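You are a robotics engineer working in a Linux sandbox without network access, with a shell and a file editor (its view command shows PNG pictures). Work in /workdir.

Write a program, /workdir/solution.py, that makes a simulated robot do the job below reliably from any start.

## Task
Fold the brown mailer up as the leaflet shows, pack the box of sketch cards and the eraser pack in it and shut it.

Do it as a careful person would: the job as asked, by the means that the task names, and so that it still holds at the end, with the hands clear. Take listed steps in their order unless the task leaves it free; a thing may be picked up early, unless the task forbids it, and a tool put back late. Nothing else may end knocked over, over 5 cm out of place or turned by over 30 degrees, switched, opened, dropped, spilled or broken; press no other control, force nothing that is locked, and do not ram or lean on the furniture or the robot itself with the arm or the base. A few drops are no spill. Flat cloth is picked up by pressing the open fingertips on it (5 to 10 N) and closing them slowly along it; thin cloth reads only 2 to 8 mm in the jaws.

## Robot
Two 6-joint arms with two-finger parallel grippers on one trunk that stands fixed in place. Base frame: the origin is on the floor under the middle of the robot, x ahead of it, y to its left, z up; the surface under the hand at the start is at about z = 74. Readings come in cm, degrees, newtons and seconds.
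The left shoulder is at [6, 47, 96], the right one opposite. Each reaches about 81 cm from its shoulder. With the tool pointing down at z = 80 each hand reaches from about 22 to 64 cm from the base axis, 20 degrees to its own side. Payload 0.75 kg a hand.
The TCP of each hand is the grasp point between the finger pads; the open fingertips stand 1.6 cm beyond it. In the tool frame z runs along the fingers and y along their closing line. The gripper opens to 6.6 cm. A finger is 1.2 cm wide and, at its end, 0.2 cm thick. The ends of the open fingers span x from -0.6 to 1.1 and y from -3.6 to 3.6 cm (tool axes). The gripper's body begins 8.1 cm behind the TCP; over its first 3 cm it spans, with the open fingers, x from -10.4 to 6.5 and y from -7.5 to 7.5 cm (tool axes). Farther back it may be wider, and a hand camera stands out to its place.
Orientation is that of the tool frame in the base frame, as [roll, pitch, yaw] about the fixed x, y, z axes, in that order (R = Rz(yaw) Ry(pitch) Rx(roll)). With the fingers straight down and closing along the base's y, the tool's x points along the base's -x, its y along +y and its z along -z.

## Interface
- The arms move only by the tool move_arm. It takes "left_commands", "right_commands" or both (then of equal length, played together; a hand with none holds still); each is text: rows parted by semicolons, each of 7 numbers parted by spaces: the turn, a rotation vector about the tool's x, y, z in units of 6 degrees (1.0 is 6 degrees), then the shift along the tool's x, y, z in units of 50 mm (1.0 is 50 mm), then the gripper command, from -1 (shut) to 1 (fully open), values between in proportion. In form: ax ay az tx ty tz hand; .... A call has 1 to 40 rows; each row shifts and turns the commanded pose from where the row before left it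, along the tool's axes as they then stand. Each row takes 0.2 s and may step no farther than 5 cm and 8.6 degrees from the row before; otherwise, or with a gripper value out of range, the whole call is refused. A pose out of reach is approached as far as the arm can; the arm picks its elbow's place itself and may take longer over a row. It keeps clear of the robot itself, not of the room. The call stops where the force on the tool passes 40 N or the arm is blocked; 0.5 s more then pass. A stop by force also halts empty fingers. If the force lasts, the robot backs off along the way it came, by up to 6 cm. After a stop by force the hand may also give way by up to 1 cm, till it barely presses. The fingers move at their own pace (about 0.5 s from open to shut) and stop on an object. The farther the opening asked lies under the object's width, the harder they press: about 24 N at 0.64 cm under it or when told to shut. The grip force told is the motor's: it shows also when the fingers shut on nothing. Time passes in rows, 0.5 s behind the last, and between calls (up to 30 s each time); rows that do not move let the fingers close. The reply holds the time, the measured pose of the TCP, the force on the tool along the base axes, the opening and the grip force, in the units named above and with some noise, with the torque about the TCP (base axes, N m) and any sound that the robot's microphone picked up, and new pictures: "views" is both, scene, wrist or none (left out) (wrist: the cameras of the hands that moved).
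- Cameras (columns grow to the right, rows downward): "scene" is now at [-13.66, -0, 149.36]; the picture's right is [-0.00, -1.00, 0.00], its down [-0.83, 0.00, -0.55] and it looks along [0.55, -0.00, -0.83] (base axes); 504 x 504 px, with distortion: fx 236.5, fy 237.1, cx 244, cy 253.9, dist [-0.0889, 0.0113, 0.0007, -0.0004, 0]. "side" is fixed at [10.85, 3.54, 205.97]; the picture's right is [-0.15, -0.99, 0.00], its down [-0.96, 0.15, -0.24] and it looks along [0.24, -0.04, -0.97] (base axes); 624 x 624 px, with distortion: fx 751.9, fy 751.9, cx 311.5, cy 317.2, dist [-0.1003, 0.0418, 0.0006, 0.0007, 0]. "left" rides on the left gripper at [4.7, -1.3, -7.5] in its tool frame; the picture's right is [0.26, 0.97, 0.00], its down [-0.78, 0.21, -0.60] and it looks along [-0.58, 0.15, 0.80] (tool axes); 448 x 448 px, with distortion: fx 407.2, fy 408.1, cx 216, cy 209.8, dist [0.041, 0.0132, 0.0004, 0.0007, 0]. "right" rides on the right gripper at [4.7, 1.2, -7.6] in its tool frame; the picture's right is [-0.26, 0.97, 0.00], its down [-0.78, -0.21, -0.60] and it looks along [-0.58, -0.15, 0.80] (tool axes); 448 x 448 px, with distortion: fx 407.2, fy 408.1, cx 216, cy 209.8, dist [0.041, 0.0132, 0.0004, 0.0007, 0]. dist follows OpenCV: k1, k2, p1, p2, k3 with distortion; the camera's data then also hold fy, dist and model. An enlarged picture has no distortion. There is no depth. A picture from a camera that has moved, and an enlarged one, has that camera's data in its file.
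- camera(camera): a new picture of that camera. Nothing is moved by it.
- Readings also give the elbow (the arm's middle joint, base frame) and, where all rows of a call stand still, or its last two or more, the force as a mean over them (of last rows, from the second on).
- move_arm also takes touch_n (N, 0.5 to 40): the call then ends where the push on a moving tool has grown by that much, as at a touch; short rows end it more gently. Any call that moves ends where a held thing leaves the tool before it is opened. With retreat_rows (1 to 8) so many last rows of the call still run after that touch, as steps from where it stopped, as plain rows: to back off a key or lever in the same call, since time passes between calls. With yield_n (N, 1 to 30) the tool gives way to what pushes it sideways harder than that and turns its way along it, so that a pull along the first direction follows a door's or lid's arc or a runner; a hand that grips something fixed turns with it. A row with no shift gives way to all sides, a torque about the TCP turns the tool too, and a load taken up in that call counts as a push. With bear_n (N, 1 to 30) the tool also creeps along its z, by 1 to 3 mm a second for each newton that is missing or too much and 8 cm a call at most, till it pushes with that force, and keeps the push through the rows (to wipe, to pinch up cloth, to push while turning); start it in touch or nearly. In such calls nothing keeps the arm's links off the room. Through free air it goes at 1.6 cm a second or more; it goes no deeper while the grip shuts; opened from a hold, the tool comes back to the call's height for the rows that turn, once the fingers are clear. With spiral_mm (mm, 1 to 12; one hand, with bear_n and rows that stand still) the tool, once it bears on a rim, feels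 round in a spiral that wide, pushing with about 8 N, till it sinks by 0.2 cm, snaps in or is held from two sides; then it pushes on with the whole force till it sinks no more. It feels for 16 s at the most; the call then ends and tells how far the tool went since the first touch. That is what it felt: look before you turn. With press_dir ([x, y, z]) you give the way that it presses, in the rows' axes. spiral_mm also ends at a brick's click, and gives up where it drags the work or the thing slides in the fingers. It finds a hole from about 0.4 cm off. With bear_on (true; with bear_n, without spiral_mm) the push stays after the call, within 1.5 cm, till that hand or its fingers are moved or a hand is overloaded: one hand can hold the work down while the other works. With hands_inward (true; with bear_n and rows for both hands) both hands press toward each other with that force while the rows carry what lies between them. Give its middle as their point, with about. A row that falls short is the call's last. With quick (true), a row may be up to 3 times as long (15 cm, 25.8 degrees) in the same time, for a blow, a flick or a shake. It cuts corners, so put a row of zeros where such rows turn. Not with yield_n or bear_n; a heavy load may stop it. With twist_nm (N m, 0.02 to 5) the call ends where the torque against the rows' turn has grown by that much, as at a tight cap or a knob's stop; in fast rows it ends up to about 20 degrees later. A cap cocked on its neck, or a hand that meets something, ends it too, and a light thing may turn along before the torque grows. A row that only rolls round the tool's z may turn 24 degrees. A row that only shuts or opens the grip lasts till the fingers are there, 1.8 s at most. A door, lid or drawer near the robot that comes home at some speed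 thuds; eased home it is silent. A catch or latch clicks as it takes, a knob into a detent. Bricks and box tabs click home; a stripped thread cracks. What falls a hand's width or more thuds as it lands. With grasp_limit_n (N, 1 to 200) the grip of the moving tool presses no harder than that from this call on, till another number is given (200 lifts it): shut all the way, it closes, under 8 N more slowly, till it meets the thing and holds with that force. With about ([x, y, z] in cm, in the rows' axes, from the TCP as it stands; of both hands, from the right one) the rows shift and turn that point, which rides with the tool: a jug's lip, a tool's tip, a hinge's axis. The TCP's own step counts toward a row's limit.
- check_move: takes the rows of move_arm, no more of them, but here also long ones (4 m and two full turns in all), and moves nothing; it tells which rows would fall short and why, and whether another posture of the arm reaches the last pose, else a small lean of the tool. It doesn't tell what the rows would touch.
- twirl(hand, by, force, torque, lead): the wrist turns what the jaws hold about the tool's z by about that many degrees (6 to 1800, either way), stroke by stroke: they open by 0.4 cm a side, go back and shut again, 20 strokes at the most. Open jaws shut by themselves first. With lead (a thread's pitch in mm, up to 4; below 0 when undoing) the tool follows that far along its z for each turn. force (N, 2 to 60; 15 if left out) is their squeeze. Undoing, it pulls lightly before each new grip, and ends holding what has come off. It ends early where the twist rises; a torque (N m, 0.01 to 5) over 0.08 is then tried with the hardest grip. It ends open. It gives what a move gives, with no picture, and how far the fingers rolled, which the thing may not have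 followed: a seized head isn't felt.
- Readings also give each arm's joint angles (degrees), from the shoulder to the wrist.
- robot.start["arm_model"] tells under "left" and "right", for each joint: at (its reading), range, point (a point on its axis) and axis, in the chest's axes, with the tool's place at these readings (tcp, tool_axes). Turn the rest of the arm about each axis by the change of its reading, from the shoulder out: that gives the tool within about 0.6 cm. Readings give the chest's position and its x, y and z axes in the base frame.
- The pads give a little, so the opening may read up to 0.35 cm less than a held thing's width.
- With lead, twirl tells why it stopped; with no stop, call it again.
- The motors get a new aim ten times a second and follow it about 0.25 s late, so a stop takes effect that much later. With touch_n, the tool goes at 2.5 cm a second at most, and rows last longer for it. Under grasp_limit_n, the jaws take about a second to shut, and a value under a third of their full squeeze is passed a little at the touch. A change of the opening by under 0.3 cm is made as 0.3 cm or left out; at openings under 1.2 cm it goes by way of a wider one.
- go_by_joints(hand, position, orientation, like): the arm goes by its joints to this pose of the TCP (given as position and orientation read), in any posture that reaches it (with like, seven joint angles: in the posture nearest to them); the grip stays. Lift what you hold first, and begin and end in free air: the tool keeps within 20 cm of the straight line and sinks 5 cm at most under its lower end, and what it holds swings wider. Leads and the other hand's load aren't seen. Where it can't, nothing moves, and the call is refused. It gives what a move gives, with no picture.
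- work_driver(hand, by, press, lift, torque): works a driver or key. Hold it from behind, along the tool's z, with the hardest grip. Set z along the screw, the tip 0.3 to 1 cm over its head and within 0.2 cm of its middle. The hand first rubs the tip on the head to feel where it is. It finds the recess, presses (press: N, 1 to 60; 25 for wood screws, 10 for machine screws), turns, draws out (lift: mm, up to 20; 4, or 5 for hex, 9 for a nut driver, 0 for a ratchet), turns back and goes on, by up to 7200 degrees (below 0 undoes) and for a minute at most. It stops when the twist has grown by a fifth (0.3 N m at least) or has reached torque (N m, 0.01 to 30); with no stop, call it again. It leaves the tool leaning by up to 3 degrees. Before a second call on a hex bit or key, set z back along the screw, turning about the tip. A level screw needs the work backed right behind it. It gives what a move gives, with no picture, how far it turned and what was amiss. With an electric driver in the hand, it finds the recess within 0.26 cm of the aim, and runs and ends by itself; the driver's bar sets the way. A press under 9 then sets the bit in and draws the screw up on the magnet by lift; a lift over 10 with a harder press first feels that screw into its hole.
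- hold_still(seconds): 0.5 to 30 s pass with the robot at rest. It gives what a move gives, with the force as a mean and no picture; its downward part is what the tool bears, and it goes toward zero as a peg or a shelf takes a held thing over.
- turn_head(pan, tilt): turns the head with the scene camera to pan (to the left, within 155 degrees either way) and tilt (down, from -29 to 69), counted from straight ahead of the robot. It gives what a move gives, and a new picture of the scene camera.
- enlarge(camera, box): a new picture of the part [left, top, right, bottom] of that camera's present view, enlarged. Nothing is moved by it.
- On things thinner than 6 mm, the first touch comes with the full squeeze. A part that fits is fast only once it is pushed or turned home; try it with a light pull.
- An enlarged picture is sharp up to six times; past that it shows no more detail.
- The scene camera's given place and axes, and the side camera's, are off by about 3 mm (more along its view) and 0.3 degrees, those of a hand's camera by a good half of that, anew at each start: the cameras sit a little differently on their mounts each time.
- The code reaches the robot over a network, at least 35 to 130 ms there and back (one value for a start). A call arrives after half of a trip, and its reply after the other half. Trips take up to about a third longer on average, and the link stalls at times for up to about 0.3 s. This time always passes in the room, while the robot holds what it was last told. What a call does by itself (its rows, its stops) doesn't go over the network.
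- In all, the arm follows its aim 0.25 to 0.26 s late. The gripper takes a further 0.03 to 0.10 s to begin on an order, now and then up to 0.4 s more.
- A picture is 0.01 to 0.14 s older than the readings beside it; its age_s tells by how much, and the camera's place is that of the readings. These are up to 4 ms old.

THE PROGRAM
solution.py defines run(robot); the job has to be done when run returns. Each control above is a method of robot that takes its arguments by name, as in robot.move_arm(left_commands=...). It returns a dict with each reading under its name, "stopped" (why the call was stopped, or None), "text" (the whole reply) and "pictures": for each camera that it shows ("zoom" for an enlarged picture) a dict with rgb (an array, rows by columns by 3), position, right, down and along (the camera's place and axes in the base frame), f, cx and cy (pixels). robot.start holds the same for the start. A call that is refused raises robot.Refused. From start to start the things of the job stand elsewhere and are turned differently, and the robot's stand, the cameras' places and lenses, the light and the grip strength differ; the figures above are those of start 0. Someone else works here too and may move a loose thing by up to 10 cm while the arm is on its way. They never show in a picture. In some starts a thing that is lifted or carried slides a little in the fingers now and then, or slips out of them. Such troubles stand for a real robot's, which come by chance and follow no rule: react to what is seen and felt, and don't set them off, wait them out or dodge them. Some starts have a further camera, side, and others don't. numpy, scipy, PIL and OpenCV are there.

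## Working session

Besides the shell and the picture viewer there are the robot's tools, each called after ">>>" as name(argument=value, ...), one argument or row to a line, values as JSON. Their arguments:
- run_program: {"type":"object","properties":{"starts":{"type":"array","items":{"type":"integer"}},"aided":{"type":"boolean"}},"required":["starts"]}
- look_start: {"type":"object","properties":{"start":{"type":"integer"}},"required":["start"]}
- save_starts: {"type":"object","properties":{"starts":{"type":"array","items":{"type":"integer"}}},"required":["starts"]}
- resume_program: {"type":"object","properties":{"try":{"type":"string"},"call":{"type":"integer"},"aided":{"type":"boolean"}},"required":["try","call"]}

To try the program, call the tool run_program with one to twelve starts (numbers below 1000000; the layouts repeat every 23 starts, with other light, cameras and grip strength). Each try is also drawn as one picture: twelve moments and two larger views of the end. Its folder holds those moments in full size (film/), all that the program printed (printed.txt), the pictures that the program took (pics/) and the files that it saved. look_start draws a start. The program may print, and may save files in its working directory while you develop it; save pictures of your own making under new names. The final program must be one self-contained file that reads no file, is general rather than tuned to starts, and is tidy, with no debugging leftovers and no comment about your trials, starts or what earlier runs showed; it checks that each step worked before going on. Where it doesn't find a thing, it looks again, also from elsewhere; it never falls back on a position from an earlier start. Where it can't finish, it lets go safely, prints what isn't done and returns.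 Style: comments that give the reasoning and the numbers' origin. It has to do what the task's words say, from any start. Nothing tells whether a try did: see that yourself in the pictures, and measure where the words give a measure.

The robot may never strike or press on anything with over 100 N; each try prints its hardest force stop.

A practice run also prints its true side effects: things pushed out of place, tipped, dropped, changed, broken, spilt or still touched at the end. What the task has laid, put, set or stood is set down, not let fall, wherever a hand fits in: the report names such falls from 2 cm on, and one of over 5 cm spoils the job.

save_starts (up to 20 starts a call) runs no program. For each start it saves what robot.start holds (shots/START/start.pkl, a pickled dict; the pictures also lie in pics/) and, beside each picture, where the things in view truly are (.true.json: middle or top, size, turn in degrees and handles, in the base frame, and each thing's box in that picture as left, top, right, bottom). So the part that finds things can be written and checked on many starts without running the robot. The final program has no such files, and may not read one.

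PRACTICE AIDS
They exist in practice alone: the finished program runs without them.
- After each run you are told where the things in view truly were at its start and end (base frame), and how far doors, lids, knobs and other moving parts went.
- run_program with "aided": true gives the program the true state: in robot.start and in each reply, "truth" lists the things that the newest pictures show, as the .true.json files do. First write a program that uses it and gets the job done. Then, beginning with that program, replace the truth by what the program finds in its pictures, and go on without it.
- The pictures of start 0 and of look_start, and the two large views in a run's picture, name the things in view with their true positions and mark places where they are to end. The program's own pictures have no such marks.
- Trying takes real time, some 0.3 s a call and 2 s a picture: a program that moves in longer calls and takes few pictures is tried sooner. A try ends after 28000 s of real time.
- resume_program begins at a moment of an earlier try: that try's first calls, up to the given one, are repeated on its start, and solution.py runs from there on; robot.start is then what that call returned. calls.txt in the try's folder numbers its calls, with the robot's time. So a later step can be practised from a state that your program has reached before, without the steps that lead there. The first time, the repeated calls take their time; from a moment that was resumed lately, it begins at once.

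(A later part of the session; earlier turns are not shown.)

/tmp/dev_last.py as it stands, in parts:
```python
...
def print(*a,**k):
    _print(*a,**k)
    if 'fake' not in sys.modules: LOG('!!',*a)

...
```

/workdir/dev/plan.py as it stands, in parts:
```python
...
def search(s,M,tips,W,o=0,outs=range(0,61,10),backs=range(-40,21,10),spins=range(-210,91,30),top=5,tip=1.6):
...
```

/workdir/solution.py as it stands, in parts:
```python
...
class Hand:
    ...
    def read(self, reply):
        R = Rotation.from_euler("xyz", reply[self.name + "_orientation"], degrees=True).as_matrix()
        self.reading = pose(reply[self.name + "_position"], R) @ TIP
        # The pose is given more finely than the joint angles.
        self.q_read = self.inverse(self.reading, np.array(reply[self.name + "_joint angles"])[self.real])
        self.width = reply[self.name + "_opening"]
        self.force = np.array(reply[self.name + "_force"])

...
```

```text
truly, at the end (base frame, cm): brown mailer middle [47.3, -1.4, 74.1], turned -90.0 degrees; box of sketch cards middle [47.8, -4.0, 75.2], turned -180.0 degrees; brown mailer inside top [47.7, -1.4, 74.3], turned -90.0 degrees; eraser pack middle [47.1, 2.3, 75.2], turned 179.0 degrees; stump cup middle [34.0, 36.0, 77.0], turned -80.0 degrees; board clip middle [45.8, 29.5, 77.9], turned -90.0 degrees; drawing board middle [53.0, 33.5, 82.2], turned -90.0 degrees; board clip middle [45.8, 37.5, 77.9], turned -90.0 degrees; brown mailer right wall top middle [47.2, -10.4, 79.4], turned to 91.1 degrees (shut 90.0, open 0.0); brown mailer right front ear middle [43.9, -10.4, 76.7], turned to 89.5 degrees (shut 90.0, open 0.0); board holder middle [49.0, 33.5, 76.0], turned -90.0 degrees; brown mailer left wall top middle [47.3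, 7.7, 79.4], turned to 91.1 degrees (shut 90.0, open 0.0); brown mailer right outer wall middle [47.2, -10.7, 76.8], turned to 89.5 degrees (shut 90.0, open 0.0); brown mailer right lid wing middle [47.2, -9.7, 77.3], turned to 87.4 degrees (shut 90.0, open 0.0); brown mailer left front ear middle [44.0, 7.7, 76.7], turned to 89.5 degrees (shut 90.0, open 0.0); brown mailer right inner wall middle [47.2, -10.1, 76.8], turned to 89.4 degrees (shut 90.0, open 0.0)
truly, parts that move: brown mailer right inner wall turns from 90 (shut) to 0 (open) degrees: 0 at the start, 0 to 108.7 on the way, 89.4 at the end; brown mailer right wall top turns from 90 (shut) to 0 (open) degrees: 0 at the start, 0 to 99.4 on the way, 91.1 at the end; brown mailer right front ear turns from 90 (shut) to 0 (open) degrees: -0 at the start, -45.3 to 172 on the way, 89.5 at the end; brown mailer right outer wall turns from 90 (shut) to 0 (open) degrees: -0 at the start, -0 to 90.5 on the way, 89.5 at the end; brown mailer front wall turns from 90 (shut) to 0 (open) degrees: 0 at the start, 0 to 153.3 on the way, 89.4 at the end; brown mailer right back ear turns from 90 (shut) to 0 (open) degrees: 0 at the start, -48.2 to 172 on the way, 90 at the end; brown mailer back wall turns from 90 (shut) to 0 (open) degrees: -0 at the start, -0 to 153.5 on the way, 90.8 at the end; brown mailer left inner wall turns from 90 (shut) to 0 (open) degrees: 0 at the start, 0 to 111 on the way, 89.7 at the end
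The mailer is folded, packed and shut.

start 205: the program ran to its end; ended at 1028 s after 371 calls; force stops 0; side effects: none; picture: runs/111_start205/film.png
truly, at the start (base frame, cm): brown mailer middle [31.1, -8.9, 74.1], turned -95.0 degrees; box of sketch cards middle [63.9, -36.9, 74.9], turned 152.0 degrees; brown mailer inside top [31.5, -8.9, 74.3], turned -95.0 degrees; eraser pack middle [56.6, 12.5, 74.9], turned -122.0 degrees; brown mailer left outer wall middle [32.1, 3.1, 74.1], turned to -0.0 degrees (shut 90.0, open 0.0); brown mailer left wall top middle [32.3, 6.1, 74.1], turned to 0.0 degrees (shut 90.0, open 0.0); brown mailer left inner wall middle [32.5, 9.0, 74.1], turned to 0.0 degrees (shut 90.0, open 0.0); brown mailer left back ear middle [40.4, 2.0, 74.1], turned to 0.0 degrees (shut 90.0, open 0.0); brown mailer left front ear middle [23.6, 3.4, 74.1], turned to -0.0 degrees (shut 90.0, open 0.0); brown mailer right wall top middle [29.9, -23.8, 74.1], turned to 0.0 degrees (shut 90.0, open 0.0); brown mailer right inner wall middle [29.7, -26.7, 74.1], turned to 0.0 degrees (shut 90.0, open 0.0); brown mailer right back ear middle [38.6, -21.1, 74.1], turned to 0.0 degrees (shut 90.0, open 0.0); brown mailer right outer wall middle [30.1, -20.8, 74.1], turned to -0.0 degrees (shut 90.0, open 0.0); brown mailer back wall middle [39.6, -9.5, 74.1], turned to -0.0 degrees (shut 90.0, open 0.0); brown mailer left lid wing middle [49.0, -0.1, 74.1], turned to 0.0 degrees (shut 90.0, open 0.0); brown mailer front wall middle [22.6, -8.2, 74.1], turned to 0.0 degrees (shut 90.0, open 0.0)
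truly, at the end (base frame, cm): brown mailer middle [48.3, -0.8, 74.1], turned -88.0 degrees; box of sketch cards middle [48.8, -3.7, 75.2], turned -177.0 degrees; brown mailer inside top [48.7, -0.8, 74.3], turned -88.0 degrees; eraser pack middle [47.1, 2.8, 75.2], turned -179.0 degrees; stump cup middle [34.0, 36.0, 77.0], turned -80.0 degrees; board clip middle [45.8, 29.5, 77.9], turned -90.0 degrees; drawing board middle [53.0, 33.5, 82.2], turned -90.0 degrees; board clip middle [45.8, 37.5, 77.9], turned -90.0 degrees; brown mailer right wall top middle [48.6, -9.8, 79.5], turned to 89.1 degrees (shut 90.0, open 0.0); board holder middle [49.0, 33.5, 76.0], turned -90.0 degrees; brown mailer right front ear middle [45.3, -9.9, 76.7], turned to 89.5 degrees (shut 90.0, open 0.0); brown mailer left wall top middle [48.0, 8.2, 79.5], turned to 89.9 degrees (shut 90.0, open 0.0); brown mailer right outer wall middle [48.6, -10.1, 76.8], turned to 89.5 degrees (shut 90.0, open 0.0); brown mailer left front ear middle [44.7, 8.1, 76.7], turned to 89.5 degrees (shut 90.0, open 0.0); brown mailer right lid wing middle [48.6, -9.1, 77.3], turned to 87.4 degrees (shut 90.0, open 0.0); brown mailer right inner wall middle [48.6, -9.5, 76.9], turned to 91.4 degrees (shut 90.0, open 0.0)
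truly, parts that move: brown mailer left outer wall turns from 90 (shut) to 0 (open) degrees: -0 at the start, -0 to 90.5 on the way, 90.5 at the end; brown mailer left wall top turns from 90 (shut) to 0 (open) degrees: 0 at the start, 0 to 98.9 on the way, 89.9 at the end; brown mailer left inner wall turns from 90 (shut) to 0 (open) degrees: 0 at the start, 0 to 110.9 on the way, 90.8 at the end; brown mailer left back ear turns from 90 (shut) to 0 (open) degrees: 0 at the start, -48.1 to 172 on the way, 90 at the end; brown mailer left front ear turns from 90 (shut) to 0 (open) degrees: -0 at the start, -45.6 to 172 on the way, 89.5 at the end; brown mailer right wall top turns from 90 (shut) to 0 (open) degrees: 0 at the start, 0 to 98.6 on the way, 89.1 at the end; brown mailer right inner wall turns from 90 (shut) to 0 (open) degrees: 0 at the start, 0 to 110.9 on the way, 91.4 at the end; brown mailer right back ear turns from 90 (shut) to 0 (open) degrees: 0 at the start, -48.5 to 172 on the way, 89.8 at the end
Looking again, as a hand has no hold of the board.
The mailer is folded, packed and shut.

start 206: the program ran to its end; ended at 945 s after 344 calls; force stops 0; side effects: none; picture: runs/111_start206/film.png
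truly, at the start (base frame, cm): brown mailer middle [30.6, -11.6, 74.1], turned -103.0 degrees; box of sketch cards middle [44.0, -41.8, 74.9], turned 135.0 degrees; brown mailer inside top [31.0, -11.6, 74.3], turned -103.0 degrees; eraser pack middle [41.5, 12.8, 74.9], turned -111.0 degrees; brown mailer left inner wall middle [34.5, 5.9, 74.1], turned to 0.0 degrees (shut 90.0, open 0.0); brown mailer left wall top middle [33.9, 3.1, 74.1], turned to 0.0 degrees (shut 90.0, open 0.0); brown mailer left outer wall middle [33.2, 0.2, 74.1], turned to -0.0 degrees (shut 90.0, open 0.0); brown mailer left back ear middle [41.3, -2.1, 74.1], turned to 0.0 degrees (shut 90.0, open 0.0); brown mailer left front ear middle [24.9, 1.6, 74.1], turned to -0.0 degrees (shut 90.0, open 0.0); brown mailer left lid wing middle [49.5, -5.4, 74.1], turned to 0.0 degrees (shut 90.0, open 0.0); brown mailer back wall middle [38.9, -13.4, 74.1], turned to -0.0 degrees (shut 90.0, open 0.0); brown mailer front wall middle [22.3, -9.7, 74.1], turned to 0.0 degrees (shut 90.0, open 0.0); brown mailer lid middle [47.1, -15.3, 74.1], turned to -0.0 degrees (shut 90.0, open 0.0); board clip middle [45.8, 29.5, 77.9], turned -90.0 degrees; brown mailer right lid wing middle [45.1, -25.2, 74.1], turned to 0.0 degrees (shut 90.0, open 0.0); brown mailer right back ear middle [36.3, -24.7, 74.1], turned to 0.0 degrees (shut 90.0, open 0.0)
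truly, at the end (base frame, cm): brown mailer middle [47.8, -0.5, 74.1], turned -89.0 degrees; box of sketch cards middle [48.6, -3.0, 75.2], turned -179.0 degrees; brown mailer inside top [48.2, -0.5, 74.3], turned -89.0 degrees; eraser pack middle [47.3, 3.2, 75.2], turned -179.0 degrees; stump cup middle [34.0, 36.0, 77.0], turned -80.0 degrees; board clip middle [45.8, 29.5, 77.9], turned -90.0 degrees; drawing board middle [53.0, 33.5, 82.2], turned -90.0 degrees; board clip middle [45.8, 37.5, 77.9], turned -90.0 degrees; brown mailer right wall top middle [48.0, -9.5, 79.4], turned to 91.0 degrees (shut 90.0, open 0.0); board holder middle [49.0, 33.5, 76.0], turned -90.0 degrees; brown mailer right front ear middle [44.7, -9.6, 76.7], turned to 89.5 degrees (shut 90.0, open 0.0); brown mailer left wall top middle [47.6, 8.5, 79.4], turned to 91.0 degrees (shut 90.0, open 0.0); brown mailer right outer wall middle [48.0, -9.9, 76.8], turned to 89.5 degrees (shut 90.0, open 0.0); brown mailer right lid wing middle [48.0, -8.8, 77.3], turned to 87.4 degrees (shut 90.0, open 0.0); brown mailer left front ear middle [44.3, 8.4, 76.7], turned to 89.5 degrees (shut 90.0, open 0.0); brown mailer right inner wall middle [48.0, -9.2, 76.8], turned to 89.5 degrees (shut 90.0, open 0.0)
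truly, parts that move: brown mailer left inner wall turns from 90 (shut) to 0 (open) degrees: 0 at the start, 0 to 111.5 on the way, 90.1 at the end; brown mailer left wall top turns from 90 (shut) to 0 (open) degrees: 0 at the start, 0 to 98.5 on the way, 91 at the end; brown mailer left outer wall turns from 90 (shut) to 0 (open) degrees: -0 at the start, -0.1 to 90.6 on the way, 90.5 at the end; brown mailer left back ear turns from 90 (shut) to 0 (open) degrees: 0 at the start, -47.1 to 172 on the way, 90 at the end; brown mailer left front ear turns from 90 (shut) to 0 (open) degrees: -0 at the start, -45.9 to 172 on the way, 89.5 at the end; brown mailer left lid wing turns from 90 (shut) to 0 (open) degrees: 0 at the start, -0.4 to 88.7 on the way, 87.4 at the end; brown mailer back wall turns from 90 (shut) to 0 (open) degrees: -0 at the start, -0 to 153.7 on the way, 90.8 at the end; brown mailer front wall turns from 90 (shut) to 0 (open) degrees: 0 at the start, 0 to 153.7 on the way, 89.4 at the end
The mailer is folded, packed and shut.
```

```bash
cd /workdir; python3 - <<'PY'
import glob,cv2,numpy as np,re
tiles=[]
for d in sorted(glob.glob('runs/111_*')):
    z=sorted(glob.glob(d+'/pics/*_zoom.png'),key=lambda p:int(re.search(r'(\d+)_zoom',p).group(1)))
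    pair=[]
    for p in (z[-9],z[-1]):
        im=cv2.resize(cv2.imread(p),(230,230),interpolation=cv2.INTER_AREA); cv2.putText(im,d[-3:],(4,18),0,.6,(0,255,255),2); pair.append(im)
    tiles.append(np.hstack(pair))
tiles.append(0*tiles[0])
cv2.imwrite('pics/m.png',np.vstack([np.hstack(tiles[k:k+3]) for k in range(0,12,3)]))
PY
cmp solution.py /tmp/final_v4.py && cmp solution.py runs/111_start206/solution.py && echo same; grep -n -i -E "truth|pickle|open\(|imwrite|\bLOG\b|trial|start [0-9]|earlier run|noted\(|TODO" solution.py; cat runs/11[01]_*/printed.txt | cut -c1-70 | sort | uniq -c; grep -l "Looking again" runs/11[01]_*/printed.txt | wc -l
```

```text
same
756:                  for image in (np.log(view.bright + 10), 3 * view.brown)]
      4 Looking again, as a hand has no hold of the board.
      1 Looking again, as a move was cut short: row 3 (row 3: the arm would me
      3 Looking again, as the eraser pack is not where it was seen.
      1 Looking again, as the left hand did not get where it was meant to.
      1 Looking again, as the right hand did not get where it was meant to.
     23 The mailer is folded, packed and shut.
9
```

View /workdir/pics/m.png

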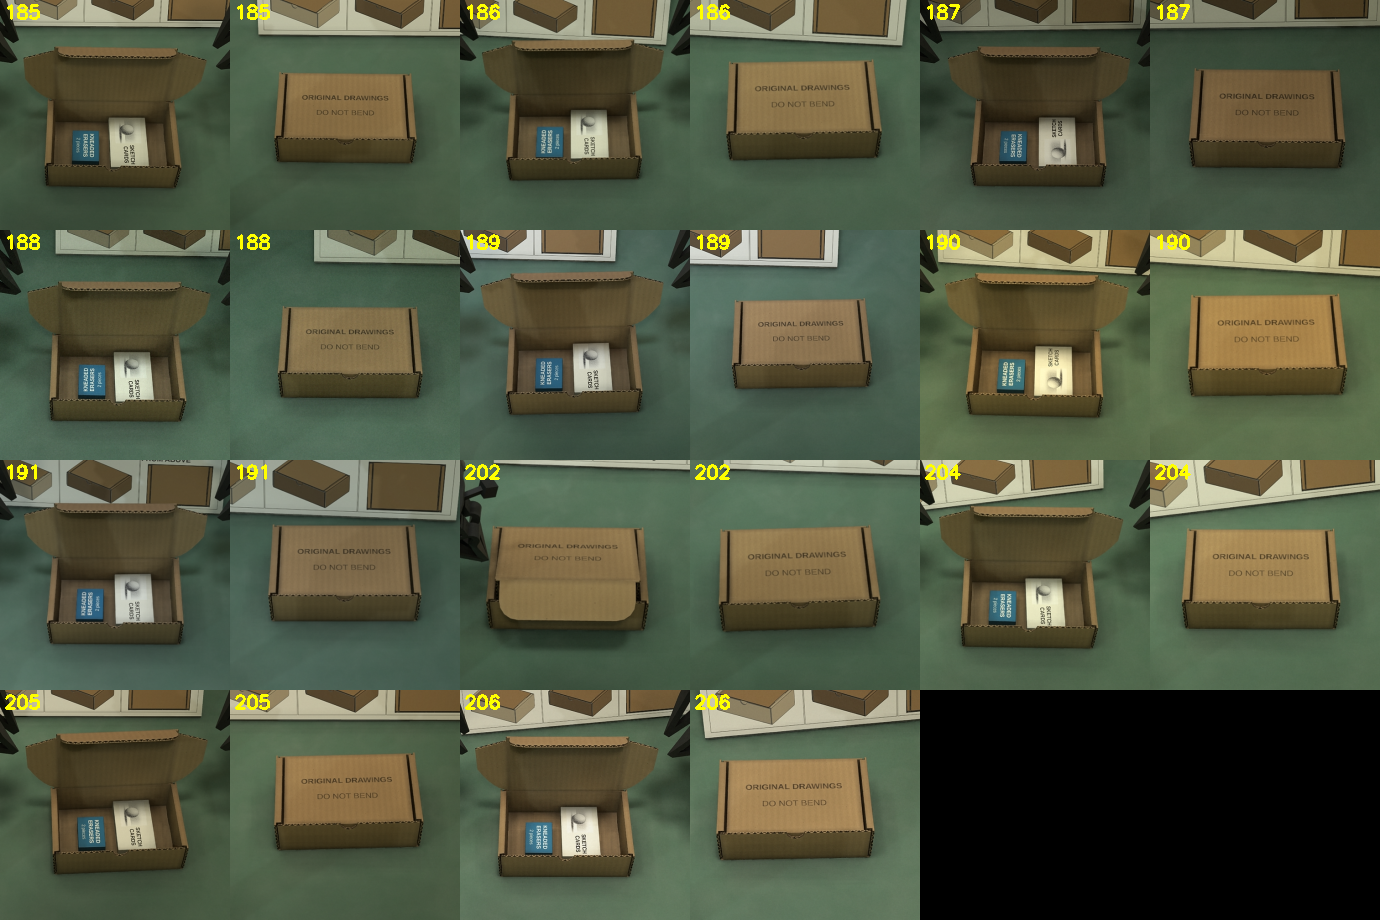

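```bash
cd /workdir && cmp solution.py /tmp/final_v4.py && echo identical && python3 -c "import ast,sys; t=ast.parse(open('solution.py').read()); print('parses; has run:', any(isinstance(n,ast.FunctionDef) and n.name=='run' for n in t.body))" && wc -l solution.py && grep -nE "truth|open\(|pickle|imwrite|imread|np\.load|np\.save" solution.py | head
```

```text
identical
parses; has run: True
2194 solution.py
```

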